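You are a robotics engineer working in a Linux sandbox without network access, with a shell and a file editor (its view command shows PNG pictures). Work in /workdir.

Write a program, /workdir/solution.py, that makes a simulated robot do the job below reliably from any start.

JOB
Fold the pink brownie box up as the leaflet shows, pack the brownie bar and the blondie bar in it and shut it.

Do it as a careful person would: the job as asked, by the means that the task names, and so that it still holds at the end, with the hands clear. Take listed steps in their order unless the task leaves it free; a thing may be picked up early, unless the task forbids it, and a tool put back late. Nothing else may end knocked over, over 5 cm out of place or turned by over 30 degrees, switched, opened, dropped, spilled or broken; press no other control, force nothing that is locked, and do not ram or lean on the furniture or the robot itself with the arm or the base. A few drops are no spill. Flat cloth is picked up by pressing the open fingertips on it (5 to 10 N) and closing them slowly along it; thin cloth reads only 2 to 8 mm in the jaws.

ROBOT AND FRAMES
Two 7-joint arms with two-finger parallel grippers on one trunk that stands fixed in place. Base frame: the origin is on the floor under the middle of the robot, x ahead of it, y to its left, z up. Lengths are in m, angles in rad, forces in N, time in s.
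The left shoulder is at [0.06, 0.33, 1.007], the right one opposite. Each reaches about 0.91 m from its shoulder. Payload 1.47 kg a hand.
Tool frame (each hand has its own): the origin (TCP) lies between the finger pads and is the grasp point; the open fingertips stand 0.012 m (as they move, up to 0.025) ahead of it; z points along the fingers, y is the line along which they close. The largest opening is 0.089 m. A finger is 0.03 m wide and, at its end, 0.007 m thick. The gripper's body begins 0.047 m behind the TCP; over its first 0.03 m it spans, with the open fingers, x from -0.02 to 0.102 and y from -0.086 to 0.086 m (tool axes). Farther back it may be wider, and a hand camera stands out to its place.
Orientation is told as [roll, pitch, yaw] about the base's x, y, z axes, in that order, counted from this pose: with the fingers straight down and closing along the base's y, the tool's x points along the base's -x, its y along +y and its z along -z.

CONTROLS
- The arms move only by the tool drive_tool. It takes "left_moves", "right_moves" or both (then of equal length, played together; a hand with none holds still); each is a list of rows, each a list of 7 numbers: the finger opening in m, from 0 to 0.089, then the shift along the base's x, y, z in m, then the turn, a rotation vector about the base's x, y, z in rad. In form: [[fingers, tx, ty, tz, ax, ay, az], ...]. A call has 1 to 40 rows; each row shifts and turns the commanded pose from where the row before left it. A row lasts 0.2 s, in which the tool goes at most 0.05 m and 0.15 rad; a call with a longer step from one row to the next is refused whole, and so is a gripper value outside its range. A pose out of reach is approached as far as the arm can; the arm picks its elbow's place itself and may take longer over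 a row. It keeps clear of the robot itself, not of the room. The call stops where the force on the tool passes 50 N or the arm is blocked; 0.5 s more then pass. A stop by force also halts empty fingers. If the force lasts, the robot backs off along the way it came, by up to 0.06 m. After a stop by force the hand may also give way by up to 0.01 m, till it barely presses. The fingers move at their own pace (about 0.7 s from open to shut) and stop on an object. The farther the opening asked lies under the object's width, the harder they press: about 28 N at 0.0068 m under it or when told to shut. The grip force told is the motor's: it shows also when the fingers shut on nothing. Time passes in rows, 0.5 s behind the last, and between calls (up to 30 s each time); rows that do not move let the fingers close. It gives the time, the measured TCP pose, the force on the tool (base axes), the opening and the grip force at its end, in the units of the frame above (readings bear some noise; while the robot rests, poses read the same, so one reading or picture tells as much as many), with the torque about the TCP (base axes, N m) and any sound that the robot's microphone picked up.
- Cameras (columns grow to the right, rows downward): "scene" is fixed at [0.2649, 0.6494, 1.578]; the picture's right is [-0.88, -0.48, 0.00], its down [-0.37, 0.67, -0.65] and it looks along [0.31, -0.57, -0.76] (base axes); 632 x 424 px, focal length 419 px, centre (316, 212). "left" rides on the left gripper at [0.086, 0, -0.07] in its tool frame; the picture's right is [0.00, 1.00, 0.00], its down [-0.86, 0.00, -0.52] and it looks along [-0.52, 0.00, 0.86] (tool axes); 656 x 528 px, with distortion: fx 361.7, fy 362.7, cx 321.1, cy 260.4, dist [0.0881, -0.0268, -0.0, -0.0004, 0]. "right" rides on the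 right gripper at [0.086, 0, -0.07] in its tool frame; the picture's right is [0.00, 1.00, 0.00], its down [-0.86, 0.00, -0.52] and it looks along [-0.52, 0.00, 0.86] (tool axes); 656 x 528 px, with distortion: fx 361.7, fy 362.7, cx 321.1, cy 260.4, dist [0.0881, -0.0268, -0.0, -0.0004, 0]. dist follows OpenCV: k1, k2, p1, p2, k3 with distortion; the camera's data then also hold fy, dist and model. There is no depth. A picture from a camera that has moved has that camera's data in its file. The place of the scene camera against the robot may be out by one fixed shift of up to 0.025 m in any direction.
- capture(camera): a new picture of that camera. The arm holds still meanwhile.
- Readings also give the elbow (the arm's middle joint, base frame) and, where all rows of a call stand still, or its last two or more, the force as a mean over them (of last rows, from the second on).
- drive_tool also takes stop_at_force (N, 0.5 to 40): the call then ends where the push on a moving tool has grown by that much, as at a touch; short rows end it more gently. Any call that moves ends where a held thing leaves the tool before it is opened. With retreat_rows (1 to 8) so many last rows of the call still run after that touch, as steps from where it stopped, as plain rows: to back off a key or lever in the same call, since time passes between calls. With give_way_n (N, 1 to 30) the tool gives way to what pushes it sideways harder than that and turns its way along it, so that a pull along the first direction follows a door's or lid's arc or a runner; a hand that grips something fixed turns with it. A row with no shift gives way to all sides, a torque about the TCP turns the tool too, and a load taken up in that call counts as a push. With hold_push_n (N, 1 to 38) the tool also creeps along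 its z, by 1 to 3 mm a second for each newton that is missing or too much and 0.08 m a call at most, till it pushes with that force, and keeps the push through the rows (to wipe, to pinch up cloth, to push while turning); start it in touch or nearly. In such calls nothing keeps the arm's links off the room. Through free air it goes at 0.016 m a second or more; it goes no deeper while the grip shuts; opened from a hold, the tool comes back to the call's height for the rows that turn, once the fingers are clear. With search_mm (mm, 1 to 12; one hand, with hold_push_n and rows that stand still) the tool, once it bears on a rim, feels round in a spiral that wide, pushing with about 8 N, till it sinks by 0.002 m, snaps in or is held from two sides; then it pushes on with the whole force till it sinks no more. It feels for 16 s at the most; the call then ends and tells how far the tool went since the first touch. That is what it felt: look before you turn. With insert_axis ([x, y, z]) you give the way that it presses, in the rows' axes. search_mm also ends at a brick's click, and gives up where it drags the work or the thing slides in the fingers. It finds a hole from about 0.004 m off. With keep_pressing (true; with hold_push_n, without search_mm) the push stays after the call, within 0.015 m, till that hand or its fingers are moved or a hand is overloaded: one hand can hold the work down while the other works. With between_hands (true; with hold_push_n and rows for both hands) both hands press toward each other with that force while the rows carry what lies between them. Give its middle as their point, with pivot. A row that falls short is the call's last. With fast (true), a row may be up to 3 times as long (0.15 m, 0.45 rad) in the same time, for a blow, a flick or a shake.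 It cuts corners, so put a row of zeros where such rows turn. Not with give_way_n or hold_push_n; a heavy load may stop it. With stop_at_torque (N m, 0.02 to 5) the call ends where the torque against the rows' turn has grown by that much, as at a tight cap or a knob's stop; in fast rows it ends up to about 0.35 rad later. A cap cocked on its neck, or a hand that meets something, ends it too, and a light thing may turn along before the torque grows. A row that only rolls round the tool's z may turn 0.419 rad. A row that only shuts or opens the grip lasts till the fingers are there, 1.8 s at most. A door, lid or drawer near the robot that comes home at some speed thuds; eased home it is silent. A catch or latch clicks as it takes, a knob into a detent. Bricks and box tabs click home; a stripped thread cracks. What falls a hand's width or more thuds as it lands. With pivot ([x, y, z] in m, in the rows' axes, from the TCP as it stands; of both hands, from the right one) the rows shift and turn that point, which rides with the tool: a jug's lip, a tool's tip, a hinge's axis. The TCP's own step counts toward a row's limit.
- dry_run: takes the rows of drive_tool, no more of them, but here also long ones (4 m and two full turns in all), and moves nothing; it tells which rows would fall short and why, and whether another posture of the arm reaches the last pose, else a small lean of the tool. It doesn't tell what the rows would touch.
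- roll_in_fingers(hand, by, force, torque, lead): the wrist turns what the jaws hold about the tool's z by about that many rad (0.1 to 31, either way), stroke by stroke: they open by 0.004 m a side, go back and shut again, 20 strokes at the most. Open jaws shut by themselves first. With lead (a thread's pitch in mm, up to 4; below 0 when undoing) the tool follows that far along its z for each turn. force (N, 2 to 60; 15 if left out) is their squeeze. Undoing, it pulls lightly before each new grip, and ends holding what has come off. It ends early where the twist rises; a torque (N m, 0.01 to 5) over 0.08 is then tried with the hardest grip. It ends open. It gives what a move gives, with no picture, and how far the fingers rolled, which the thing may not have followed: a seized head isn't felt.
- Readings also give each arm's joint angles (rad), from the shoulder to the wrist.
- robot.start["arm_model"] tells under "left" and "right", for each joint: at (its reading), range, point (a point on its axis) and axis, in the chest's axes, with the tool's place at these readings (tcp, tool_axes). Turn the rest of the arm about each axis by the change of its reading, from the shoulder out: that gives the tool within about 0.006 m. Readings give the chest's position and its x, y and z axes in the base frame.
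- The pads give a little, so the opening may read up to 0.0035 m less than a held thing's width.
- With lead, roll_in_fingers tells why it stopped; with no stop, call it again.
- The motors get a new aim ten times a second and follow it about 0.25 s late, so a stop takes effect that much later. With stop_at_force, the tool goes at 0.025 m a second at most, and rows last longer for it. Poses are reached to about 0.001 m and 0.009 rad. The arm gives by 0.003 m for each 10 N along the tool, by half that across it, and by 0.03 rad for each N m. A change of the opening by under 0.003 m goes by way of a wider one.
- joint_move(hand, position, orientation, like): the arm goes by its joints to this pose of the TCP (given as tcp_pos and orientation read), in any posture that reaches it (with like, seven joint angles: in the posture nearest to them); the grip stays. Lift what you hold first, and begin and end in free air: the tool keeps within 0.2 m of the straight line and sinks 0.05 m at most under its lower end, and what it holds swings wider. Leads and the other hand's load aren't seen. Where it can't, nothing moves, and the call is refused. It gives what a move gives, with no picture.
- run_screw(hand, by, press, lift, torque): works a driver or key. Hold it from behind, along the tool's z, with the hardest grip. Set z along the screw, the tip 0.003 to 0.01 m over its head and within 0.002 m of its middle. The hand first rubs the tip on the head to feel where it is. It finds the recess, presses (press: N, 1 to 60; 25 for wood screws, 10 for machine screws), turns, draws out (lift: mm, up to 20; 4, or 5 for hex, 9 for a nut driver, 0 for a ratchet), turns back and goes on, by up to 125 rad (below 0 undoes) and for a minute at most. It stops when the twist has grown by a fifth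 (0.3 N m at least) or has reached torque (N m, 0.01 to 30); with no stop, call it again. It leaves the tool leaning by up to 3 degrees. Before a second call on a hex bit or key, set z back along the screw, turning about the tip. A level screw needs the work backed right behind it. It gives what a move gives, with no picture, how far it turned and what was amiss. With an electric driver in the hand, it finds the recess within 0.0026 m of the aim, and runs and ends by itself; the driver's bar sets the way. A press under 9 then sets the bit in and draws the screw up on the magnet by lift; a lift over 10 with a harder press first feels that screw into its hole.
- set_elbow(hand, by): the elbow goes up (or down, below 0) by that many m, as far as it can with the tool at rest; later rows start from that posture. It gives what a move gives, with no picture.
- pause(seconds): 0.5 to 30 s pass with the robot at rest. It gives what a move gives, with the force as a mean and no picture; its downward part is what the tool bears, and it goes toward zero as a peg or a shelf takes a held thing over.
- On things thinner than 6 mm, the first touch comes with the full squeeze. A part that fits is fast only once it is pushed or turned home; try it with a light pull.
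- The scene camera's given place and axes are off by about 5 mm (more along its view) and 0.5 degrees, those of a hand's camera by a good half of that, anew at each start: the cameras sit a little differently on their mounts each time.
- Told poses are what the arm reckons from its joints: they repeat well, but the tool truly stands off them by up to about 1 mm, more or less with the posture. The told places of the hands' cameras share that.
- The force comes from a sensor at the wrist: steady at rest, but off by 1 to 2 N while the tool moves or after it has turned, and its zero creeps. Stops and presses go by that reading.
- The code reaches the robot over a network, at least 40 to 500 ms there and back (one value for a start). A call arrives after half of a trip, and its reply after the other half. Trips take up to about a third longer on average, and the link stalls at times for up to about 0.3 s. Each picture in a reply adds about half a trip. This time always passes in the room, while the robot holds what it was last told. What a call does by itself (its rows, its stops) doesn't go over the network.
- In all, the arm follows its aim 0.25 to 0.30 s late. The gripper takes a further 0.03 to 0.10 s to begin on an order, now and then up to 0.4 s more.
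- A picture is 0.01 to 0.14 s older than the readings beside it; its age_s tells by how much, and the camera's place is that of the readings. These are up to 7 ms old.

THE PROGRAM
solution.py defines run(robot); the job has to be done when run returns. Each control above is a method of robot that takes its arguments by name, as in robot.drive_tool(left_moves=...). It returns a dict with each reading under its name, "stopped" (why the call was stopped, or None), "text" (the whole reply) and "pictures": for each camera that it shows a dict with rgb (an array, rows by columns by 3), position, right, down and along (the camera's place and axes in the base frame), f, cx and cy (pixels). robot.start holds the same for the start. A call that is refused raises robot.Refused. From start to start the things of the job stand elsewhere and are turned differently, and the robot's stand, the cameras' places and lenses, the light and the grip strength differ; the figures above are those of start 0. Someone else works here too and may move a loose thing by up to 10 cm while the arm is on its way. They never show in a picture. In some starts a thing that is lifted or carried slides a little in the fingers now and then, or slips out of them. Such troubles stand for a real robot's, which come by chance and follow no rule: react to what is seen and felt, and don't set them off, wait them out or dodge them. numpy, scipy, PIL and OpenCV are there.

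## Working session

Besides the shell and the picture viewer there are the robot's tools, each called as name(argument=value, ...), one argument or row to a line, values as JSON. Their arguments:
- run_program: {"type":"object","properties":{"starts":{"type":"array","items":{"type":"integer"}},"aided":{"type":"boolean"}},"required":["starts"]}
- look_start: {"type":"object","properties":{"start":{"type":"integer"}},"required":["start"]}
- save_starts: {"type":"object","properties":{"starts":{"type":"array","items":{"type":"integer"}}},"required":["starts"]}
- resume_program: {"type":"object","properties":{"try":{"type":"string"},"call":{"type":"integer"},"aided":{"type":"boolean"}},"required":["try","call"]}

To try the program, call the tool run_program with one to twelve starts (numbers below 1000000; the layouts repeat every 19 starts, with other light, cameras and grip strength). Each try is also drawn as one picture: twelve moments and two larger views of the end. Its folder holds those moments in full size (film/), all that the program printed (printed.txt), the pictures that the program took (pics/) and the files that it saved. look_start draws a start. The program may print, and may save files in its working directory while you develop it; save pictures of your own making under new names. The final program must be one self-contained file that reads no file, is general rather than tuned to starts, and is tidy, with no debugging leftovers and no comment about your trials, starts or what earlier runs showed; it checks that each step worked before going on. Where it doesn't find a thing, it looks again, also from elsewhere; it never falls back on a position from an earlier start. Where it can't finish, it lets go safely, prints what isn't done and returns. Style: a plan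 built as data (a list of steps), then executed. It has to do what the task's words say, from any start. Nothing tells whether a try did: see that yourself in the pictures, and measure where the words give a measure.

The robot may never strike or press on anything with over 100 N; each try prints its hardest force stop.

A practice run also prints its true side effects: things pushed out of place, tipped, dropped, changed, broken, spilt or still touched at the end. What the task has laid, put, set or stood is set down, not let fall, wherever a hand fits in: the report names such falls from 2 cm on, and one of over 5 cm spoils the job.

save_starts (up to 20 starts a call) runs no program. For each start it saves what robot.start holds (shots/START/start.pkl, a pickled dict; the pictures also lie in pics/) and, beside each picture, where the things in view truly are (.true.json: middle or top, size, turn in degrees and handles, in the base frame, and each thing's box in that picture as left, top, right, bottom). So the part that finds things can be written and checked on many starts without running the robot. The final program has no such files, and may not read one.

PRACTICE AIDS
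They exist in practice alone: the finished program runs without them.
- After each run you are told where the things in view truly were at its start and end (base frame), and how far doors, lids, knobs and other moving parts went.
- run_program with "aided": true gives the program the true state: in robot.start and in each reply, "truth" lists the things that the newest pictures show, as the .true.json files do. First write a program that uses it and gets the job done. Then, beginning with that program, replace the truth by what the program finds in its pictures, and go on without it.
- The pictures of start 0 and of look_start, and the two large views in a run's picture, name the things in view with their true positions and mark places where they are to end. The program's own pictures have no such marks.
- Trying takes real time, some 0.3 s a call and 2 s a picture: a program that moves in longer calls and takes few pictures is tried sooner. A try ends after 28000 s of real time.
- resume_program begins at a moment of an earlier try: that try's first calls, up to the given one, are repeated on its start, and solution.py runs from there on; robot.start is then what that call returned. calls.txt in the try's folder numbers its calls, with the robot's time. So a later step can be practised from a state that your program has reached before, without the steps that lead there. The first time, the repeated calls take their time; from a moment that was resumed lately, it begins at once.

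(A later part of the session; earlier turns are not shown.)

resume_program(
  try="062_start59",
  call=213,
)

```text
start 59: the program ran to its end; ended at 630 s after 149 calls; force stops 0; side effects: bake brownie broken; picture: runs/068_start59/film.png
truly, at the start (base frame, m): pink brownie box middle [0.529, 0.132, 0.785], turned -9.0 degrees; brownie bar middle [0.595, -0.222, 0.8], turned -74.0 degrees; pink brownie box inside top [0.529, 0.134, 0.787], turned -9.0 degrees; blondie bar middle [0.681, -0.198, 0.8], turned -74.0 degrees; pink brownie box left front ear middle [0.414, 0.041, 0.785], turned to -0.0 degrees (shut 90.0, open 0.0); pink brownie box left side middle [0.429, 0.147, 0.785], turned to -0.0 degrees (shut 90.0, open 0.0); pink brownie box front wall middle [0.513, 0.028, 0.785], turned to -0.0 degrees (shut 90.0, open 0.0); pink brownie box wall top middle [0.509, 0.001, 0.785], turned to -0.0 degrees (shut 90.0, open 0.0); pink brownie box left back ear middle [0.445, 0.251, 0.785], turned to 0.0 degrees (shut 90.0, open 0.0); pink brownie box inner wall middle [0.505, -0.026, 0.785], turned to 0.0 degrees (shut 90.0, open 0.0); pink brownie box back wall middle [0.545, 0.237, 0.785], turned to -0.0 degrees (shut 90.0, open 0.0); pink brownie box right front ear middle [0.612, 0.011, 0.785], turned to -0.0 degrees (shut 90.0, open 0.0); pink brownie box right side middle [0.629, 0.117, 0.785], turned to -0.0 degrees (shut 90.0, open 0.0); pink brownie box left lid wing middle [0.471, 0.353, 0.785], turned to 0.0 degrees (shut 90.0, open 0.0); pink brownie box right back ear middle [0.644, 0.221, 0.785], turned to 0.0 degrees (shut 90.0, open 0.0)
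truly, at the end (base frame, m): pink brownie box middle [0.492, 0.103, 0.785], turned -2.0 degrees; brownie bar middle [0.595, -0.222, 0.8], turned -74.0 degrees; pink brownie box inside top [0.492, 0.104, 0.787], turned -2.0 degrees; blondie bar middle [0.681, -0.198, 0.8], turned -74.0 degrees; serving slab middle [0.638, -0.21, 0.787], turned -74.0 degrees; pink brownie box lid flap middle [0.498, 0.309, 0.943], turned to 90.5 degrees (shut 90.0, open 0.0); pink brownie box lid middle [0.497, 0.272, 0.873], turned to 6.5 degrees (shut 90.0, open 0.0); pink brownie box right lid wing middle [0.582, 0.262, 0.884], turned to 44.1 degrees (shut 90.0, open 0.0); pink brownie box left lid wing middle [0.413, 0.266, 0.885], turned to 50.9 degrees (shut 90.0, open 0.0); pink brownie box right front ear middle [0.537, 0.023, 0.81], turned to 89.6 degrees (shut 90.0, open 0.0); pink brownie box front wall middle [0.489, 0.021, 0.809], turned to 89.4 degrees (shut 90.0, open 0.0); pink brownie box wall top middle [0.489, 0.024, 0.833], turned to 88.2 degrees (shut 90.0, open 0.0); pink brownie box inner wall middle [0.49, 0.028, 0.81], turned to 91.0 degrees (shut 90.0, open 0.0); pink brownie box back wall middle [0.495, 0.202, 0.801], turned to 41.2 degrees (shut 90.0, open 0.0); pink brownie box right back ear middle [0.544, 0.178, 0.809], turned to 92.8 degrees (shut 90.0, open 0.0); pink brownie box left front ear middle [0.442, 0.026, 0.81], turned to 89.6 degrees (shut 90.0, open 0.0)
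truly, parts that move: pink brownie box left front ear turns from 90 (shut) to 0 (open) degrees: -0 at the start, -0 to 89.6 on the way, 89.6 at the end; pink brownie box left side turns from 90 (shut) to 0 (open) degrees: -0 at the start, -0 to -0 on the way, -0 at the end; pink brownie box front wall turns from 90 (shut) to 0 (open) degrees: -0 at the start, -0 to 89.4 on the way, 89.4 at the end; pink brownie box wall top turns from 90 (shut) to 0 (open) degrees: -0 at the start, -0 to 88.2 on the way, 88.2 at the end; pink brownie box left back ear turns from 90 (shut) to 0 (open) degrees: 0 at the start, 0 to 0 on the way, 0 at the end; pink brownie box inner wall turns from 90 (shut) to 0 (open) degrees: 0 at the start, 0 to 91 on the way, 91 at the end; pink brownie box back wall turns from 90 (shut) to 0 (open) degrees: -0 at the start, -0 to 41.2 on the way, 41.2 at the end; pink brownie box right front ear turns from 90 (shut) to 0 (open) degrees: -0 at the start, -0 to 89.6 on the way, 89.6 at the end
steps2 43.1 40.2/3.2/1.5 39.8/3.3/1.3[0.5] 41.7/1.0/1.6S[-2.0] 37.8/3.0/1.5 38.6/2.4/1.5 38.6/3.0/1.5 39.8/1.5/1.7S[-1.3] 37.1/2.4/1.6 36.7/3.6/1.5 37.1/2.8/1.5 36.7/3.0/1.5 37.1/2.6/1.5 36.3/2.9/1.4 38.2/1.5/1.9S 37.4/1.6/1.3S 35.9/2.8/1.5 36.3/2.5/1.5 36.3/2.3/1.4 37.4/1.8/1.5 35.9/3.0/1.4 35.9/2.8/1.4 36.3/2.9/1.4
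steps3 28.7 38.2/0.9/1.8S>33.9/5.9/1.5 36.7/1.6/1.5>35.1/4.7/1.5 38.6/0.9/1.9S>33.5/4.8/1.5[-0.4] 37.4/1.2/1.9>34.3/1.5/1.9S[-3.1] 34.7/2.8/1.7S>32.0/3.3/1.7S[-1.4] 33.1/2.3/1.6S>31.2/2.8/1.6S[-1.0] 31.6/1.4/1.3>29.6/3.3/1.7S[-1.4] 31.2/2.2/1.8S>28.5/3.3/1.8S[-1.6] 29.6/0.9/2.0S>26.9/3.6/2.0S[-2.0] 27.3/2.4/1.8S>25.0/3.5/1.9S[-2.0] 25.7/2.1/1.8S>23.0/4.2/2.1S[-1.5] 23.8/2.2/1.8S>21.8/5.3/2.1
```

```bash
cd /workdir/dev; cat parts/p1_motion.py
```

```text
import re
import numpy as np
import cv2
from collections import defaultdict
from contextlib import suppress
from dataclasses import dataclass, field, replace
from scipy.spatial.transform import Rotation

HANDS = ("left", "right")
X, Y, Z = np.eye(3)


class Trouble(Exception):
    """A step that did not work."""


def vec(*values):
    return np.array(values, float)


def turn(axis, degrees):
    return Rotation.from_rotvec(np.radians(degrees) * axis)


def cos(degrees):
    return np.cos(np.radians(degrees))


def sin(degrees):
    return np.sin(np.radians(degrees))


def lean(toward, degrees):
    """Tips an upright hand's body toward a level direction."""
    return turn(np.cross(Z, toward) / np.linalg.norm(toward), degrees)


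@dataclass
class Frame:
    """A level frame: its origin in the base frame (mm) and its yaw (degrees)."""
    origin: np.ndarray
    yaw: float

    @property
    def rot(self):
        return turn(Z, self.yaw)

    def out(self, points):
        return self.origin + self.rot.apply(points)

    def into(self, points):
        return self.rot.inv().apply(points - self.origin)


BASE = Frame(np.zeros(3), 0.0)


# ---------------------------------------------------------------- motion

@dataclass
class Pose:
    """A waypoint: the point midway between the fingertips (mm), the turn from fingers-down,
    the opening (mm), the force to exert there (N) and the longest step per row (mm)."""
    tip: np.ndarray
    rot: Rotation
    gap: float
    push: np.ndarray = field(default_factory=lambda: np.zeros(3))
    step: float = 35.0

    def moved(self, shift, **changes):
        return replace(self, tip=self.tip + shift, **{"push": np.zeros(3), "step": 35.0, **changes})

    def out_of(self, frame):
        return replace(self, tip=frame.out(self.tip), rot=frame.rot * self.rot, push=frame.rot.apply(self.push))

    def within(self, frame):
        back = frame.rot.inv()
        return replace(self, tip=frame.into(self.tip), rot=back * self.rot, push=back.apply(self.push))


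def tip_length(gap):
    """How far the fingertips stand ahead of the TCP: the fingers swing on 55 mm links."""
    return np.sqrt(55.0 ** 2 - (gap / 2 - 8.95) ** 2) - 30.0


class Arm:
    """One arm: its kinematics, its springiness and the pose that it was last told."""
    JOINT_STIFFNESS = vec(1600, 1150, 800, 900, 1500, 650, 1500)
    GIVE_ALONG, GIVE_ACROSS = 0.26, 0.19

    def __init__(self, name, start):
        model = start["arm_model"][name]
        chest, axes = vec(*start["chest position"]), np.array(start["chest axes"])
        self.name = name
        self.zero = np.array(model["at"])
        self.limits = np.array(model["range"])
        self.points = chest + np.array(model["point"]) @ axes
        self.axes = np.array(model["axis"]) @ axes
        self.axes /= np.linalg.norm(self.axes, axis=1)[:, None]
        self.tool_point = chest + np.array(model["tcp"]) @ axes
        self.tool_axes = (np.array(model["tool_axes"]) @ axes).T
        self.joints, self.unloaded = self.zero, vec(*start[name + "_wrist_force"])
        self.adopt(start, float(np.clip(start[name + "_gripper_width"] * 1e3, 0, 88.9)))

    def measured(self, reply):
        return vec(*reply[self.name + "_tcp_pos"]) * 1e3, Rotation.from_euler("xyz", reply[self.name + "_orientation"])

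    def adopt(self, reply, gap):
        """Takes the measured pose, less the arm's give under its load, as the commanded one."""
        tcp, self.rot = self.measured(reply)
        self.tcp = tcp - self.compliance() @ (reply[self.name + "_wrist_force"] - self.unloaded)
        self.pose = Pose(tcp - self.rot.apply(Z) * tip_length(gap), self.rot, gap)
        self.readings = 0

    def settle(self, reply):
        """A stop leaves the commanded pose in doubt; the mean of the readings in free air tells it."""
        tcp, rot = self.measured(reply)
        self.unloaded = vec(*reply[self.name + "_wrist_force"])
        self.readings += 1
        self.tcp = self.tcp + (tcp - self.tcp) / self.readings
        self.rot = Rotation.from_rotvec((rot * self.rot.inv()).as_rotvec() / self.readings) * self.rot

    def forward(self, joints):
        """The TCP (m), the tool's axes, the joints' points and the Jacobian."""
        rot, shift, points, axes = np.eye(3), np.zeros(3), [], []
        turns = Rotation.from_rotvec(self.axes * (joints - self.zero)[:, None]).as_matrix()
        for point, axis, own in zip(self.points, self.axes, turns):
            points.append(rot @ point + shift)
            axes.append(rot @ axis)
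            shift, rot = shift + rot @ (point - own @ point), rot @ own
        tcp, points, axes = rot @ self.tool_point + shift, np.array(points), np.array(axes)
        return tcp, rot @ self.tool_axes, points, np.vstack([np.cross(axes, tcp - points).T, axes.T])

    def links(self):
        """Points along the arm from the shoulder to the gripper's body (mm)."""
        tcp, axes, points, _ = self.forward(self.joints)
        chain = np.vstack([points, tcp - 0.1 * axes[:, 2]]) * 1e3
        return np.linspace(chain[:-1], chain[1:], 9).reshape(-1, 3)

    def compliance(self):
        """How far the tool gives under a force, in mm per N."""
        _, axes, _, jacobian = self.forward(self.joints)
        along = np.outer(axes[:, 2], axes[:, 2])
        return (1e3 * jacobian[:3] / self.JOINT_STIFFNESS @ jacobian[:3].T
                + self.GIVE_ALONG * along + self.GIVE_ACROSS * (np.eye(3) - along))

    def sample(self, waypoints):
        """Cuts the way through the waypoints into one pose per row."""
        poses, last = [], self.pose
        for goal in waypoints:
            swing = (goal.rot * last.rot.inv()).as_rotvec()
            count = max(1, int(np.ceil(max(np.linalg.norm(goal.tip - last.tip) / goal.step,
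                                           np.linalg.norm(goal.push - last.push) / 10,
                                           np.linalg.norm(swing) / 0.125, abs(goal.gap - last.gap) / 24))))
            for part in np.arange(1, count + 1) / count:
                poses.append(Pose(last.tip + part * (goal.tip - last.tip),
                                  Rotation.from_rotvec(part * swing) * last.rot,
                                  last.gap + part * (goal.gap - last.gap),
                                  last.push + part * (goal.push - last.push), goal.step + 1))
            last = goal
        return poses

    def rows(self, poses):
        """The rows for these poses; a push is made by aiming past the touch by the arm's give."""
        give, rows = self.compliance(), []
        for pose in poses:
            tcp = pose.tip + pose.rot.apply(Z) * tip_length(pose.gap) + give @ pose.push
            row = [pose.gap / 1e3, *(tcp - self.tcp) / 1e3, *(pose.rot * self.rot.inv()).as_rotvec()]
            rows.append([float(value) for value in row])
            self.tcp, self.rot, self.pose = tcp, pose.rot, pose
        return rows


class Rig:
    """Both arms, driven through waypoints."""

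    def __init__(self, robot):
        self.robot = robot
        self.reply = robot.start
        self.arms = {hand: Arm(hand, robot.start) for hand in HANDS}
        self.heard = ""
        self.carrying = False
        self.note(robot.start)

    def note(self, reply):
        self.reply = reply
        self.heard += reply["text"]
        for hand, arm in self.arms.items():
            arm.joints = vec(*reply[hand + "_joint angles"])

    def pose(self, hand, frame=BASE):
        return self.arms[hand].pose.within(frame)

    def force(self, hand, frame=BASE):
        return frame.rot.inv().apply(self.reply[hand + "_wrist_force"])

    def opening(self, hand):
        return self.reply[hand + "_gripper_width"] * 1e3

    def grips(self, hand):
        """Whether the fingers press on something between them."""
        return self.reply[hand + "_gripper_force"] > 1.2 and self.opening(hand) > max(1.5, self.arms[hand].pose.gap)

    def tip(self, hand, frame=BASE):
        """The measured point midway between the fingertips."""
        tcp, rot = self.arms[hand].measured(self.reply)
        return frame.into(tcp - rot.apply(Z) * tip_length(self.opening(hand)))

    def go(self, frame, **ways):
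        """Moves each named hand through its waypoints, given in the frame; the other keeps its pose and push."""
        ways = {hand: [pose.out_of(frame) for pose in ways.get(hand, ())] for hand in HANDS}
        while any(ways.values()):
            tracks = {hand: arm.sample(ways[hand]) or [arm.pose] for hand, arm in self.arms.items()}
            total = max(map(len, tracks.values()))
            for track in tracks.values():
                track += [track[-1]] * (total - len(track))
            done = min(40, total)
            self.note(self.robot.drive_tool(**{hand + "_moves": self.arms[hand].rows(track[:done])
                                               for hand, track in tracks.items()}))
            stop = self.reply["stopped"] or " ".join(re.findall(r"\w+ hand out of reach", self.reply["text"]))
            if stop:
                row = re.search(r"row (\d+)", stop)
                done = min(int(row.group(1)) if row else done, total - 1)
                for hand, arm in self.arms.items():
                    arm.adopt(self.reply, tracks[hand][done].gap)
                if "left the tool" not in stop or self.carrying:
                    raise Trouble(stop)
            ways = {hand: track[done:] for hand, track in tracks.items()}

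    def set_gap(self, hand, gap):
        """Moves the fingers alone and by a single order, which is gentlest on a soft thing."""
        arm = self.arms[hand]
        self.note(self.robot.drive_tool(**{hand + "_moves": [[float(gap) / 1e3, 0, 0, 0, 0, 0, 0]] * 4}))
        arm.pose = Pose(arm.tcp - arm.rot.apply(Z) * tip_length(gap), arm.rot, gap)

    def swing(self, hand, pose, like):
        """Goes by the joints to a pose in free air, in the posture nearest to the given one."""
        arm = self.arms[hand]
        tcp = pose.tip + pose.rot.apply(Z) * tip_length(arm.pose.gap)
        self.note(self.robot.joint_move(hand=hand, position=(tcp / 1e3).tolist(),
                                        orientation=pose.rot.as_euler("xyz").tolist(), like=list(like)))
        arm.adopt(self.reply, arm.pose.gap)
        if self.reply["stopped"]:
            raise Trouble(self.reply["stopped"])
        arm.tcp, arm.rot, arm.pose, arm.readings = tcp, pose.rot, replace(pose, gap=arm.pose.gap), 10

    def restore_posture(self, hand):
        """Undoes the elbow's drift. The left one belongs on top; the right one a little inward, which leaves its wrist room to turn."""
        arm = self.arms[hand]
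        drift = arm.joints[2] - 0.45
        if hand == "left":
            self.note(self.robot.set_elbow(hand=hand, by=0.2))
        elif abs(drift) > 0.3:
            self.swing(hand, arm.pose, (arm.joints + drift * vec(1, 0, -1, 0, 0, 0, 0)).tolist())
```

```bash
cd /workdir/dev; cat parts/p4_job.py
```

```text
# ---------------------------------------------------------------- the job

READY = {"left": (vec(410, 200, 0), (1.3, -0.3, -0.8, 2.0, 0.0, 1.3, -2.6)),
         "right": (vec(410, -200, 0), (0.1, -0.3, 0.3, 2.0, 0.0, 1.3, -2.6))}
PARKED = {"left": Pose(vec(0, 170, 225), ACROSS, 60), "right": Pose(vec(-20, -130, 170), turn(Z, -20), 60)}
TRAY_SPOT = resting_pose(0, 35, lean(Y, 15) * ACROSS)
EASIEST_X = 490.0
UPRIGHT_REACH = 690.0
PAD_GIVE = 0.05
FINGER = 7.0


class Job:
    """The skills, and what is known of the things."""

    def __init__(self, robot):
        self.rig = Rig(robot)
        self.cameras = defaultdict(Camera)
        self.box = make_box()
        self.bars = {name: make_bar(name) for name in ("brownie", "blondie")}
        self.ceiling = max(self.rig.pose(hand).tip[2] for hand in HANDS)
        self.table_edge = self.leaflet = self.slab = self.place = None
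        self.rolled = self.locked = False
        self.lifted = set()

    # ---- moving

    def go(self, **ways):
        self.rig.go(self.box.frame, **ways)
        for hand in ways:
            if self.pose(hand).tip[2] > 62 and not self.pose(hand).push.any():
                self.rig.arms[hand].settle(self.rig.reply)

    def pose(self, hand):
        return self.rig.pose(hand, self.box.frame)

    def over(self, hand, goal, height):
        """Waypoints up to the height and across to above the goal."""
        here = self.pose(hand)
        return [here.moved(0 * Z), here.moved(Z * max(0, height - here.tip[2])), goal.moved(Z * max(0, height - goal.tip[2]))]

    def hop(self, hand, goal, height):
        return self.over(hand, goal, height) + [goal]

    def park(self, aside=0):
        self.rise(110)
        for hand, way in (("right", -1), ("left", 1)):
            spot = PARKED[hand].moved(vec(0, way, 0.5) * aside)
            above = spot.moved((self.pose(hand).tip - spot.tip) * (1, 1, 0))
            self.go(**{hand: [above, spot] if hand == "left" else [spot]})
            self.rig.restore_posture(hand)

    def let_go(self):
        """Ends all pushing and opens fingers that grip something."""
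        self.rig.carrying = False
        for hand in HANDS:
            pose, opening = self.pose(hand), self.rig.opening(hand)
            self.go(**{hand: [pose.moved(0 * Z, gap=min(88.9, opening + 16) if self.rig.grips(hand) else pose.gap)] * 2})

    def rise(self, height):
        self.go(**{hand: self.over(hand, self.pose(hand), height)[:2] for hand in HANDS})

    def hold(self, hand, spot, force, height=70):
        """Presses the card down at the spot."""
        here = self.pose(hand)
        if not here.push.any() or np.linalg.norm(here.tip - spot.tip) > 6:
            self.go(**{hand: self.over(hand, spot, height)})
            self.look()
            self.go(**{hand: pressing(spot, force)})

    # ---- looking

    def views(self, *names):
        links = np.vstack([arm.links() for arm in self.rig.arms.values()])
        return [View(self.cameras[name], self.rig.robot.capture(camera=name)["pictures"][name], links)
                for name in names or HANDS]

    def see(self, *guesses):
        return track(self.box, self.views(), *guesses)

    def look(self, *guesses):
        """Makes sure in the middle of a step that the box is where and how it is thought to be."""
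        before = self.box.frame
        if not self.see(*guesses):
            raise Trouble("the box does not look as it should")
        if apart(before, self.box.frame) > 15:
            raise Trouble("the box has moved")

    def regain(self, *guesses):
        """Finds the box from above, with the hands out of the way."""
        for aside in (0, 90):
            self.park(aside)
            if self.see(*guesses):
                return
        raise Trouble("the box is not to be seen")

    def seek(self, bar):
        """Finds a bar that is not where it was thought to be."""
        for shift in (vec(0, 0, 190), vec(-90, 90, 190), vec(60, -110, 190)):
            spot = Pose(np.clip(self.slab.origin + shift, (380, -300, 0), (640, 0, 2000)), turn(Z, -20), 88.9)
            self.go(right=self.over("right", spot.within(self.box.frame), 110))
            if find_bar(bar, self.views(), 320):
                return
        raise Trouble(f"the {bar.name} is not to be seen")

    def survey(self):
        """Finds the blank, the table, the leaflet and the bars, and learns how the cameras sit."""
        rig, box = self.rig, self.box
        self.glance()
        self.cameras.clear()
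        middle = box.frame.out(vec(0, 60, 200)) - 45 * X
        middle[0] = max(middle[0], 410)
        aside = Pose(vec(min(middle[0], 560), middle[1] - 310, middle[2]), turn(Z, -20), 88.9)
        around = []
        for yaw in (20, 110, 200, 290):
            rig.go(BASE, left=[Pose(middle, turn(Z, yaw), 88.9)], right=[aside])
            around += self.views("left")
            if yaw > 90:
                rig.restore_posture("left")
        others = self.views("right")
        find_blank(box, around)
        calibrate(box, around, {"x": 30, "y": 30, "z": 30, "yaw": 5})
        self.touch_table()
        calibrate(box, around, {"x": 10, "y": 10, "yaw": 2})
        calibrate(box, others, {})
        self.table_edge = find_table_edge(box, around[1:])
        self.leaflet = find_leaflet(box, around + others)
        self.slab = Frame(box.frame.origin + vec(0, -250, SLAB[2] + BAR_HEIGHT / 2), 0.0)
        for bar in self.bars.values():
            bar.state.update(zip("xyz", self.slab.origin))
            if not find_bar(bar, around + others, 320):
                self.seek(bar)
        brownie, blondie = (bar.frame for bar in self.bars.values())
        self.slab = Frame((brownie.origin + blondie.origin) / 2, brownie.yaw)

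    def glance(self):
        """Brings the arms into their working posture and finds the blank roughly."""
        self.rise(self.ceiling - self.box.state["z"])
        for width in (1.0, 1.7):
            for hand, (point, posture) in READY.items():
                self.rig.swing(hand, Pose(point * (1, width, 1) + self.ceiling * Z, UPRIGHT, 88.9), posture)
            self.cameras.clear()
            if find_blank(self.box, self.views("scene", *HANDS)):
                return
        raise Trouble("the blank is not to be seen")

    def touch_table(self):
        """Takes the table's height from a fingertip that presses on the blank."""
        spot = resting_pose(0, 40, ACROSS)
        self.go(left=[spot.moved(25 * Z)])
        unloaded = self.rig.force("left")[2]
        for depth in range(4, 20, 3):
            self.go(left=[spot.moved(-depth * Z, step=6)])
            force = self.rig.force("left")[2] - unloaded
            if force > 5:
                self.box.state["z"] = self.rig.tip("left")[2] - CARD + PAD_GIVE * force
                self.go(left=[spot.moved(25 * Z)])
                return
        raise Trouble("the table is not where it was seen")

    # ---- placing the box

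    def choose_place(self, yaw, least_y, front, overhang):
        """A frame for the box that both hands reach: on the table, short of the leaflet and with the front
        clear of the bars' slab. The near edge, this far out, lies well on or well off the table."""
        x = max(self.table_edge + 85, min(EASIEST_X, self.leaflet - 195))
        if abs(x - overhang - self.table_edge) < 8:
            x = self.table_edge + overhang - 10
        slab = np.vstack([bar.frame.out(ground(0 * Z, 70, 10)[2:-2].reshape(-1, 3)) for bar in self.bars.values()])
        for y in np.arange(least_y, 320, 5):
            place = Frame(vec(x, y, self.box.state["z"]), yaw)
            across, along, _ = place.into(slab).T
            if np.all(along < np.interp(np.abs(across), *front)):
                break
        return place

    def place_blank(self):
        self.place = self.choose_place(-8, 150, ((85, 135, 150), (-205, -160, 300)), 118)
        self.bring()

    def place_tray(self):
        self.place = self.choose_place(-2, 100, ((95, 150, 170), (-105, -60, 300)), 102)
        self.bring()

    def bring(self):
        """Slides the box to its place."""
        for tolerance in (14, 14, 18, 22, 26, 35):
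            if apart(self.box.frame, self.place) < tolerance:
                return
            if self.locked:
                self.pull()
            else:
                self.drag()
            self.box.state.update(zip("xyz", self.place.origin), yaw=self.place.yaw)
            self.rise(110)
            if not self.see():
                self.regain()
        raise Trouble("the box does not slide into place")

    def drag(self):
        """Slides the blank under the pressing fingertips of both hands."""
        frame, flat = self.box.frame, self.box.state["near side"] < 10
        inboard = np.clip(self.table_edge + 35 - frame.out(155 * Y)[0], 0, 50)
        spots = {"right": resting_pose(0, -105 if flat else -5, turn(Z, -20 - max(0, frame.yaw)) * lean(-Y, 15 if flat else 8)),
                 "left": resting_pose(inboard, 155, ACROSS)}
        self.go(**{hand: self.over(hand, spot, 30 if flat else 100) for hand, spot in spots.items()})
        self.look()
        self.go(**{hand: pressing(spot, 12) for hand, spot in spots.items()})
        self.rig.go(BASE, **{hand: carried(self.pose(hand), self.box.frame, self.place, 1.2) for hand in HANDS})

    def pull(self):
        """Slides the tray by its front wall."""
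        grip = Pose(vec(0, -78, 30), UPRIGHT, 30)
        self.go(left=self.over("left", PARKED["left"], 225), right=self.over("right", grip, 70))
        self.look()
        self.go(right=[grip, replace(grip, gap=6), replace(grip, gap=6)])
        way = carried(self.pose("right"), self.box.frame, self.place)
        self.rig.go(BASE, right=way + way[-1:] * 2 + [replace(way[-1], gap=30)] * 2)

    # ---- folding

    def stroke(self, hand, panel, stations):
        """Runs a stroke while the other hand braces the card against it; gives the force at its end."""
        hold, poses = self.pose(OTHER[hand]), panel.stroke(stations)
        brace = [replace(hold, push=hold.push[2] * Z - 0.6 * (pose.push @ panel.inward) * panel.inward) for pose in poses]
        self.go(**{hand: poses, OTHER[hand]: brace})
        return self.rig.force(hand)

    def pry(self, part, panel):
        """Raises a short panel off the table by the friction of a pad pushed against its edge."""
        for squeeze in (14, 14, 18):
            if self.box.state[part] > 12:
                return
            self.go(left=[panel.pad(*touch_edge(0)[0])])
            loaded = self.stroke("left", panel, touch_edge(squeeze) + [(angle, -2, 0, 8, squeeze, 0.31 * squeeze) for angle in (14, 60)])
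            free = self.stroke("left", panel, [(60, 0, 0, 8, 0, 0), (50, 10, 0, 8, 0, 0), (22, 12, 0, 8, 0, 0)])
            self.look({part: 24 if np.linalg.norm(loaded - free) > 2 else 0})
        if self.box.state[part] <= 12:
            raise Trouble("its edge does not come off the table")

    def crease(self, panel, angle, seconds, release):
        """Bends a half-raised panel to the angle, holds it there and eases it back; it keeps about half of the bend."""
        stations = [(22, 10, 9, 8, 0, 0), (22, 0, 9, 8, 0, 0), (40, -1, 9, 8, 3, 3), (70, 0, 9, 8, 0, 4)]
        self.stroke("left", panel, stations + [(angle, 0, 9, 5, 0, 4)] * (1 + seconds * 5))
        self.go(left=[panel.pad(now, 0, 9, 5, 0, 0) for now in np.linspace(angle - 15, release, 6)]
                + [panel.pad(release, 0, 9, 5, 0, 0).moved(45 * Z)])

    def fold_side(self, side):
        panel = Panel(vec(76, 22, 0) * (side, 1, 1), -side * X, 46, ACROSS)
        self.go(left=self.over("left", panel.pad(*touch_edge(0)[0]), 70))
        self.hold("right", resting_pose(-35 * side, -22, lean(-Y, 30)), 28, 25)
        self.pry(SIDES[side] + " side", panel)
        self.crease(panel, 135, 6, 54)

    def fold_ear(self, side, end):
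        """Sweeps an ear of a raised side round and holds it bent back, so that it stays square."""
        hand, wrist = ("left", ALONG) if end > 0 else ("right", UPRIGHT)

        def at(angle, off=0.0):
            along, normal = vec(-side * sin(angle), end * cos(angle), 0), vec(side * cos(angle), end * sin(angle), 0)
            stand_off = HALF + off + np.abs(normal) @ vec(15, 7, 0)
            return Pose(vec(80 * side, 78 * end, 16) + np.interp(angle, (0, 60), (45, 34)) * along + stand_off * normal,
                        lean(end * Y, 12) * wrist, 0.0)
        self.go(**{hand: self.over(hand, at(0, 14), 70)})
        if end > 0:
            self.hold("right", resting_pose(0, -35, lean(-Y, 25)), 15, 25)
        else:
            self.hold("left", TRAY_SPOT, 25)
        sweep = [at(angle) for angle in np.linspace(0, 163, 14)]
        self.go(**{hand: [at(0, 14)] * 2 + sweep + sweep[-1:] * 18})
        self.go(**{hand: [at(angle) for angle in (145, 120, 95, 70)] + [at(70).moved(55 * Z)]})

    def raise_front(self):
        panel = Panel(-81.5 * Y, Y, 99.5, UPRIGHT)
        self.go(right=self.over("right", panel.pad(*touch_edge(0)[0]), 90))
        self.hold("left", TRAY_SPOT, 25)
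        if self.box.state["front wall"] < 20:
            self.go(right=[panel.pad(*touch_edge(0)[0])])
            self.stroke("right", panel, touch_edge(7) + [(6, -2, 0, 8, 7, 0.4), (17, -3, 0, 8, 7, 1), (2, -2, 0, 8, 7, 0), (2, 6, 0, 8, 0, 0)])
            self.stroke("right", panel, touch_edge(5) + [(15, -3, 2, 25, 5, 1), (40, -3, 9, 25, 0, 2)])
        else:
            self.stroke("right", panel, [(15, 12, 9, 25, 0, 0), (20, -3, 9, 25, 0, 0), (40, -3, 9, 25, 0, 2)])
        self.stroke("right", panel, [(45, -3, 9, 25, 0, 2), (55, -2, 9, 20, 0, 2), (75, -2, 9, 8, 0, 2)] + [(94, -2, 9, 8, 0, 2)] * 8)
        self.go(right=[panel.pad(now, 0, 9, 8, 0, 0) for now in np.linspace(80, 35, 4)] + [panel.pad(35, 0, 9, 8, 0, 0).moved(58 * Z)])

    def lock_front(self):
        """Makes the front a double wall round the ears and presses its tabs home."""
        if not self.clicks():
            self.roll_inner_wall()
            self.seat_tabs()
        for x in (0, -42, 42):
            top = Pose(vec(x, -76, 51), UPRIGHT, 0)
            self.go(right=self.over("right", top, 60) + [replace(top, push=-force * Z, step=4) for force in (3, 8, 14, 22, 32, 32, 32)])
            if self.clicks() >= 2:
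                break
        self.go(right=[top.moved(30 * Z)], left=self.over("left", self.pose("left"), 85))
        if not self.clicks():
            raise Trouble("the tabs did not click")
        self.locked = True

    def clicks(self):
        return self.rig.heard.count("click")

    def press_ears(self):
        """Bears on the back ears, which brings the sides upright and the front ears down under the wall's top."""
        ears = Pose(vec(0, 82, 52), ACROSS, 88.9, step=6)
        self.go(left=self.hop("left", ears.moved(12 * Z), 75))
        self.go(left=[ears, replace(ears, push=-6 * Z), Pose(vec(0, 82, 43), ACROSS, 77, -6 * Z, 5),
                      Pose(vec(0, 82, 36.5), ACROSS, 77, -11 * Z, 5)])
< truncated lines 312-349 >
...s the lid shut."""
        panel = Panel(vec(71.8 * side, 235, 0), -side * X, 37.9, ACROSS)
        self.make_way(panel)
        self.hold("right", resting_pose(35, 190, lean(-Y, 30)) if side < 0 else resting_pose(-10, 185, turn(Z, -25) * lean(-Y, 30)), 28, 75)
        self.pry(SIDES[side] + " wing", panel)
        self.crease(panel, 92, 0, 37)

    def make_way(self, panel):
        """Draws the right hand back over the tray and takes the left one to a panel of the lid."""
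        self.go(right=self.over("right", Pose(vec(0, np.clip(self.pose("right").tip[1], 0, 90), 80), lean(-Y, 20), 0), 75))
        self.go(left=self.over("left", panel.pad(*touch_edge(0)[0]), 70))

    def fold_flap(self):
        panel = Panel(282.3 * Y, -Y, 39.2, ALONG)
        self.make_way(panel)
        self.hold("right", resting_pose(0, 190, lean(-Y, 30)), 28, 75)
        self.pry("flap", panel)
        panel = replace(panel, gap=0.0, lead=-6.5)
        self.go(left=self.hop("left", panel.pad(22, 10, 9, 8, 0, 0), 32))
        self.crease(panel, 152, 5, 84)

    def raise_back(self):
        """Starts the back wall's crease by turning the lid at its near wing, then pushes the lid over."""
        lid = Panel(81.5 * Y, -Y, 201, ACROSS, 0.0, -15.0)

        def on_wing(angle, gap):
            point = lid.hinge + vec(-71.8 - 0.3 * gap, 0, HALF) + 115 * lid.radial(angle) + 14 * lid.tangent(angle)
            return Pose(point, lean(Y, 20 - angle) * ACROSS, gap)
        self.hold("right", resting_pose(0, 10, lean(-Y, 25)), 10, 75)
        firmly = [replace(self.pose("right"), push=-25 * Z)]
        if self.box.state["back wall"] < 20:
            self.go(left=self.hop("left", on_wing(0, 48), 70))
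            self.go(left=[on_wing(0, gap) for gap in range(48, -1, -8)])
            self.go(left=[on_wing(angle, 0) for angle in (0, *range(0, 55, 6))] + [on_wing(54, 0)] * 15, right=firmly)
            self.go(left=[on_wing(angle, 0) for angle in (46, 38, 30)] + [on_wing(30, 48)])
        self.get_behind(lid)
        self.go(right=firmly)
        self.stroke("left", lid, [(11, 15, 22, 25, 0, 0), (11, 1, 22, 25, 0, 0), (55, 1, 25, 25, 0, 0), (80, 0, 25, 25, 0, 0)])
        self.stroke("left", lid, [(80, 0, 25, 25, 0, 0)] + [(104, 0, 25, 25, 0, 0)] * 20)
        self.go(left=[lid.pad(now, 3, 25, 25, 0, 0) for now in range(90, 15, -10)])

    def get_behind(self, lid):
        """Takes the left hand round to the outside of the lid."""
        _, along, height = self.pose("left").tip
        self.go(left=self.hop("left", lid.pad(11, 15, 22, 25, 0, 0), 0 if along > 260 and height < 50 else max(135, height)))

    # ---- packing and shutting

    def grip_on(self, bar):
        """The right hand's pose round a bar, in the bar's frame; for a far bar it leans toward the shoulder."""
        frame = bar.frame
        toward = (self.rig.arms["right"].points[1] * 1e3 - frame.origin) * (1, 1, 0)
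        tilt = np.clip((np.linalg.norm(toward) - UPRIGHT_REACH) / 4.5, 0, 25)
        rot = lean(toward, tilt) * turn(Z, (frame.yaw + 195) % 180 - 195)
        return Pose(frame.origin - (4 - 0.3 * tilt) * Z, rot, 70).within(frame)

    def pack(self, name):
        bar = self.bars[name]
        self.go(left=self.over("left", PARKED["left"].moved(80 * Y), 225))
        if bar.name in self.lifted and self.packed(bar):
            return
        grip = self.pick_up(bar)
        source = grip.out_of(bar.frame)
        try:
            self.put_in(bar, grip)
        except Trouble:
            if self.rig.grips("right"):
                self.go(right=self.over("right", source.within(self.box.frame), 70))
                self.set_down(source.within(self.box.frame))
            raise
        if not self.packed(bar):
            raise Trouble("the bar does not lie in the box")

    def pick_up(self, bar):
        """Grips the bar no harder than it takes, since it may be soft; gives the grip in the bar's frame."""
        grip = self.close_in(bar)
        self.descend(bar, grip)
        self.lifted.add(bar.name)
        self.rig.go(bar.frame, right=[replace(grip, gap=BAR_WIDTH + 3.5)] * 3)
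        self.rig.set_gap("right", BAR_WIDTH - 8.5)
        self.rig.carrying = self.rig.grips("right")
        if not self.rig.carrying:
            self.rig.set_gap("right", grip.gap)
            raise Trouble("the bar is not in the fingers")
        return self.rig.pose("right", bar.frame)

    def close_in(self, bar):
        """Brings the open fingers to just over the bar, following it if it has moved; gives the grip."""
        for _ in range(6):
            self.go(right=self.over("right", self.grip_on(bar).out_of(bar.frame).within(self.box.frame), 80))
            if self.relocate(bar) > 40:
                continue
            play, walls = (self.play_beside(bar, thing) for thing in (self.other_than(bar), self.box))
            if play < 7 and not self.inside(bar):
                self.stagger()
                continue
            grip = replace(self.grip_on(bar), gap=BAR_WIDTH + np.clip(min(play, walls - 6), 7, 24))
            self.descend(bar, grip.moved(30 * Z))
            if self.relocate(bar) < 6:
                return replace(self.grip_on(bar), gap=grip.gap)
        raise Trouble("the fingers find no way round the bar")

    def relocate(self, bar):
        """Looks where the bar lies, and on what; gives how far that is from where it was thought to be."""
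        before = bar.frame
        for _ in range(2):
            if not find_bar(bar, self.views(), 320):
                self.seek(bar)
                return np.inf
            on_slab = np.all(np.abs(self.slab.into(bar.frame.origin))[:2] < SLAB[:2] / 2)
            height = self.box.state["z"] + BAR_HEIGHT / 2 + (SLAB[2] if on_slab else CARD if self.inside(bar) else 0)
            if abs(height - bar.state["z"]) < 1:
                break
            bar.state["z"] = height
        return np.linalg.norm(bar.frame.origin - before.origin) + abs(bar.frame.yaw - before.yaw) / 2

    def descend(self, bar, pose):
        """Lowers the right hand to a pose in the bar's frame."""
        free, height = self.rig.force("right")[2], self.rig.pose("right", bar.frame).tip[2]
        self.rig.go(bar.frame, right=[pose.moved((height - pose.tip[2]) * Z), replace(pose, step=12)])
        if self.rig.force("right")[2] > free + 4:
            raise Trouble("the fingers have landed on something")

    def play_beside(self, bar, thing):
        """The room that the thing leaves beside a finger on the bar's flank (mm)."""
        along, across, up = bar.frame.into(thing.points()).T
        return np.min(np.abs(across[(np.abs(along) < 18) & (up < 45)]), initial=99) - BAR_WIDTH / 2 - FINGER

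    def stagger(self):
        """Slides two bars that lie too close for a finger past each other, lengthwise."""
        first, second = self.bars.values()
        ahead = second.frame.into(first.frame.origin)[0]
        forward = second.frame.rot.apply(np.copysign(1, ahead) * X)
        for bar, way in ((first, forward), (second, -forward)):
            way, by = np.sign(way @ bar.frame.rot.apply(X)) * X, (76 - abs(ahead)) / 2
            behind = self.grip_on(bar).moved(-73 * way, gap=16)
            self.go(right=self.over("right", behind.out_of(bar.frame).within(self.box.frame), 80))
            self.descend(bar, behind)
            self.rig.go(bar.frame, right=[behind.moved((8 + by) * way, step=6), behind.moved(by * way)])
            bar.state.update(zip("xyz", bar.frame.out(by * way)))

    def put_in(self, bar, grip):
        """Carries the bar low over the table, then over the wall, and lays it in the free half of the box."""
        other = self.other_than(bar)
        side = -1 if self.inside(other) and self.box.frame.into(other.frame.origin)[0] > 0 else 1
        turned = np.degrees(grip.rot.as_euler("zyx")[0])
        bed = grip.out_of(Frame(vec(30 * side, 0, CARD + BAR_HEIGHT / 2), -90 + 180 * round(turned / 180)))
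        start = self.pose("right").moved(28 * Z)
        short = max(0, 1 - 145 / np.abs(start.tip[:2]).max())
        brink = start.moved(short * (bed.tip - start.tip) * (1, 1, 0))
        self.go(right=[start, brink])
        self.look()
        free = self.rig.force("right")[2]
        self.go(right=[bed.moved((brink.tip - bed.tip) * (1, 1, 0) + 57 * Z)] * 2 + [bed.moved(57 * Z)] * 2 + [bed.moved(30 * Z, step=14)])
        if self.rig.force("right")[2] > free + 4:
            raise Trouble("something is in the bar's way")
        self.look()
        self.set_down(bed)

    def set_down(self, bed):
        """Lowers the bar until it is borne, and lets it go."""
        free = self.rig.force("right")[2]
        for height in (10, 0):
            self.go(right=[bed.moved(height * Z, step=4 + height)])
            if self.rig.force("right")[2] > free + 4:
                break
        self.rig.carrying = False
        self.rig.set_gap("right", BAR_WIDTH + 7)

    def other_than(self, bar):
        return next(each for each in self.bars.values() if each is not bar)

    def inside(self, bar):
        return np.abs(self.box.frame.into(bar.frame.origin)).max() < 60

    def packed(self, bar):
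        """Looks into the box. The bar has to lie in it and, if it is the first, to leave one half free."""
        self.go(right=self.over("right", Pose(vec(0, -40, 130), turn(Z, -20), 88.9), 80))
        self.rig.restore_posture("right")
        before = dict(bar.state)
        bar.state.update(zip("xyz", self.box.frame.out((CARD + BAR_HEIGHT / 2) * Z)))
        if not find_bar(bar, self.views("right"), 60) or not self.inside(bar):
            bar.state = before
            return False
        across = self.box.frame.into(bar.points())[:, 0]
        return self.inside(self.other_than(bar)) or across.min() > -4 or across.max() < 4 or np.abs(across).max() > 66

    def shut_lid(self):
        """Brings the lid over with both wings squeezed in, tucks the flap behind the front wall and presses it home."""
        back = Panel(vec(64, 81.5, 0), -Y, 201, ACROSS, 76.0, -15.0)
        lid = replace(back, hinge=vec(64, 81.5, 48), length=153)
        slanted = lean(-Y, 25)
        self.get_behind(back)
        self.hold("right", Pose(vec(0, -73, 52.5), slanted, 0), 20, 80)
        self.stroke("left", back, [(11, 15, 22, 25, 0, 0), (14, 2, 22, 25, 0, 0), (30, 1, 25, 25, 0, 0), (90, 0, 33, 25, 0, 0)])
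        self.stroke("left", lid, [(90, 0, 33, 25, 0, 0), (122, 0, 33, 28, 0, 0)])
        self.go(left=[cupping_pose(122, 100)],
                right=self.over("right", Pose(vec(-125, -75, 80), lean(-Y, 10), 0), 80) + [poking_pose(122, 120).moved(0 * Z), poking_pose(122, 100)])
        self.look({"back wall": 90, "lid": 31})
        squeeze = [(122, 90, 1), (122, 80, 4), (122, 73, 7), (122, 67.5, 11), (122, 67.5, 11)]
        lower = [(angle, 67.5, 11) for angle in range(126, 159, 4)]
        for stations in (squeeze, lower, [(158, 90)]):
            self.go(left=[cupping_pose(*station) for station in stations], right=[poking_pose(*station) for station in stations])
        self.look({"lid": 67, "near wing": 88, "far wing": 88})
        self.go(left=[cupping_pose(163, 90, 0, 5)], right=[Pose(vec(-110, -105, 70), UPRIGHT, 0), Pose(vec(0, -105, 57), slanted, 0)])
        self.go(right=[Pose(vec(0, -76, 56), slanted, 0, step=8)])
        self.go(left=[cupping_pose(170, 90, 0, 5)], right=[Pose(vec(0, -79, 56), slanted, 0, step=1)])
        self.go(right=[Pose(vec(0, -130, 80), turn(Z, -15) * slanted, 0)])
        for angle in (175, 180, 182):
            self.go(left=[cupping_pose(angle, 90, 0, 5)])
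        self.park()


# ---------------------------------------------------------------- the plan

@dataclass
class Step:
    """A skill with its arguments. For each part that it folds: the angle to be expected, and the least that will do."""
    title: str
    skill: object
    arguments: tuple = ()
    folds: dict = field(default_factory=dict)


PLAN = [
    Step("find the blank and the bars", Job.survey),
    Step("slide the blank to where both hands reach it", Job.place_blank),
    Step("fold the near side up", Job.fold_side, (-1,), {"near side": (78, 64)}),
    Step("fold the far side up", Job.fold_side, (1,), {"far side": (78, 64)}),
    Step("turn the far back ear in", Job.fold_ear, (1, 1), {"far back ear": (90, 70)}),
    Step("turn the near back ear in", Job.fold_ear, (-1, 1), {"near back ear": (90, 70)}),
    Step("turn the far front ear in", Job.fold_ear, (1, -1), {"far front ear": (90, 65)}),
    Step("turn the near front ear in", Job.fold_ear, (-1, -1), {"near front ear": (90, 65)}),
    Step("fold the front wall up", Job.raise_front, (), {"front wall": (44, 30)}),
    Step("roll the inner wall over and lock it", Job.lock_front, (), {"front wall": (90, 82)}),
    Step("slide the tray to where both hands reach the lid", Job.place_tray),
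    Step("fold the near wing up", Job.fold_wing, (-1,), {"near wing": (45, 32)}),
    Step("fold the far wing up", Job.fold_wing, (1,), {"far wing": (45, 32)}),
    Step("fold the flap up", Job.fold_flap, (), {"flap": (92, 76)}),
    Step("fold the back wall up", Job.raise_back, (), {"back wall": (41, 28), "lid": (6, -20)}),
    Step("pack the brownie bar", Job.pack, ("brownie",)),
    Step("pack the blondie bar", Job.pack, ("blondie",)),
    Step("shut the lid", Job.shut_lid, (), {"back wall": (90, 80), "lid": (90, 84), "near wing": (90, 70), "far wing": (90, 70)}),
]
ATTEMPTS = 4


def carry_out(job, step):
    """Does the step and checks it; after a trouble it finds the box anew and tries again. Tells whether it worked."""
    state = job.box.state
    stages = [{part: state[part] + share * (angle - state[part]) for part, (angle, _) in step.folds.items()}
              for share in (1, 0, 0.3, 0.7)][:4 if step.folds else 1]

    def unfolded():
        return [part for part, (_, least) in step.folds.items() if job.box.state[part] < least]
    for attempt in range(ATTEMPTS):
        try:
            if job.place and (attempt or apart(job.box.frame, job.place) > 45):
                job.let_go()
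                job.regain(*stages[1:] + stages[:1])
                job.bring()
            step.skill(job, *step.arguments)
            if step.folds and (not job.see(*stages[:2]) or unfolded()):
                job.regain(*stages)
            if not unfolded():
                return True
            print(f"{step.title}: the {unfolded()[0]} has not stayed folded")
        except (Trouble, job.rig.robot.Refused) as trouble:
            print(f"{step.title}: {trouble}")
    return False


def run(robot):
    job = Job(robot)
    for number, step in enumerate(PLAN):
        if not carry_out(job, step):
            with suppress(Trouble, robot.Refused):
                job.let_go()
                job.rise(110)
            print("Not done:", "; ".join(step.title for step in PLAN[number:]))
            return
    print("The box is folded, packed and shut.")
```

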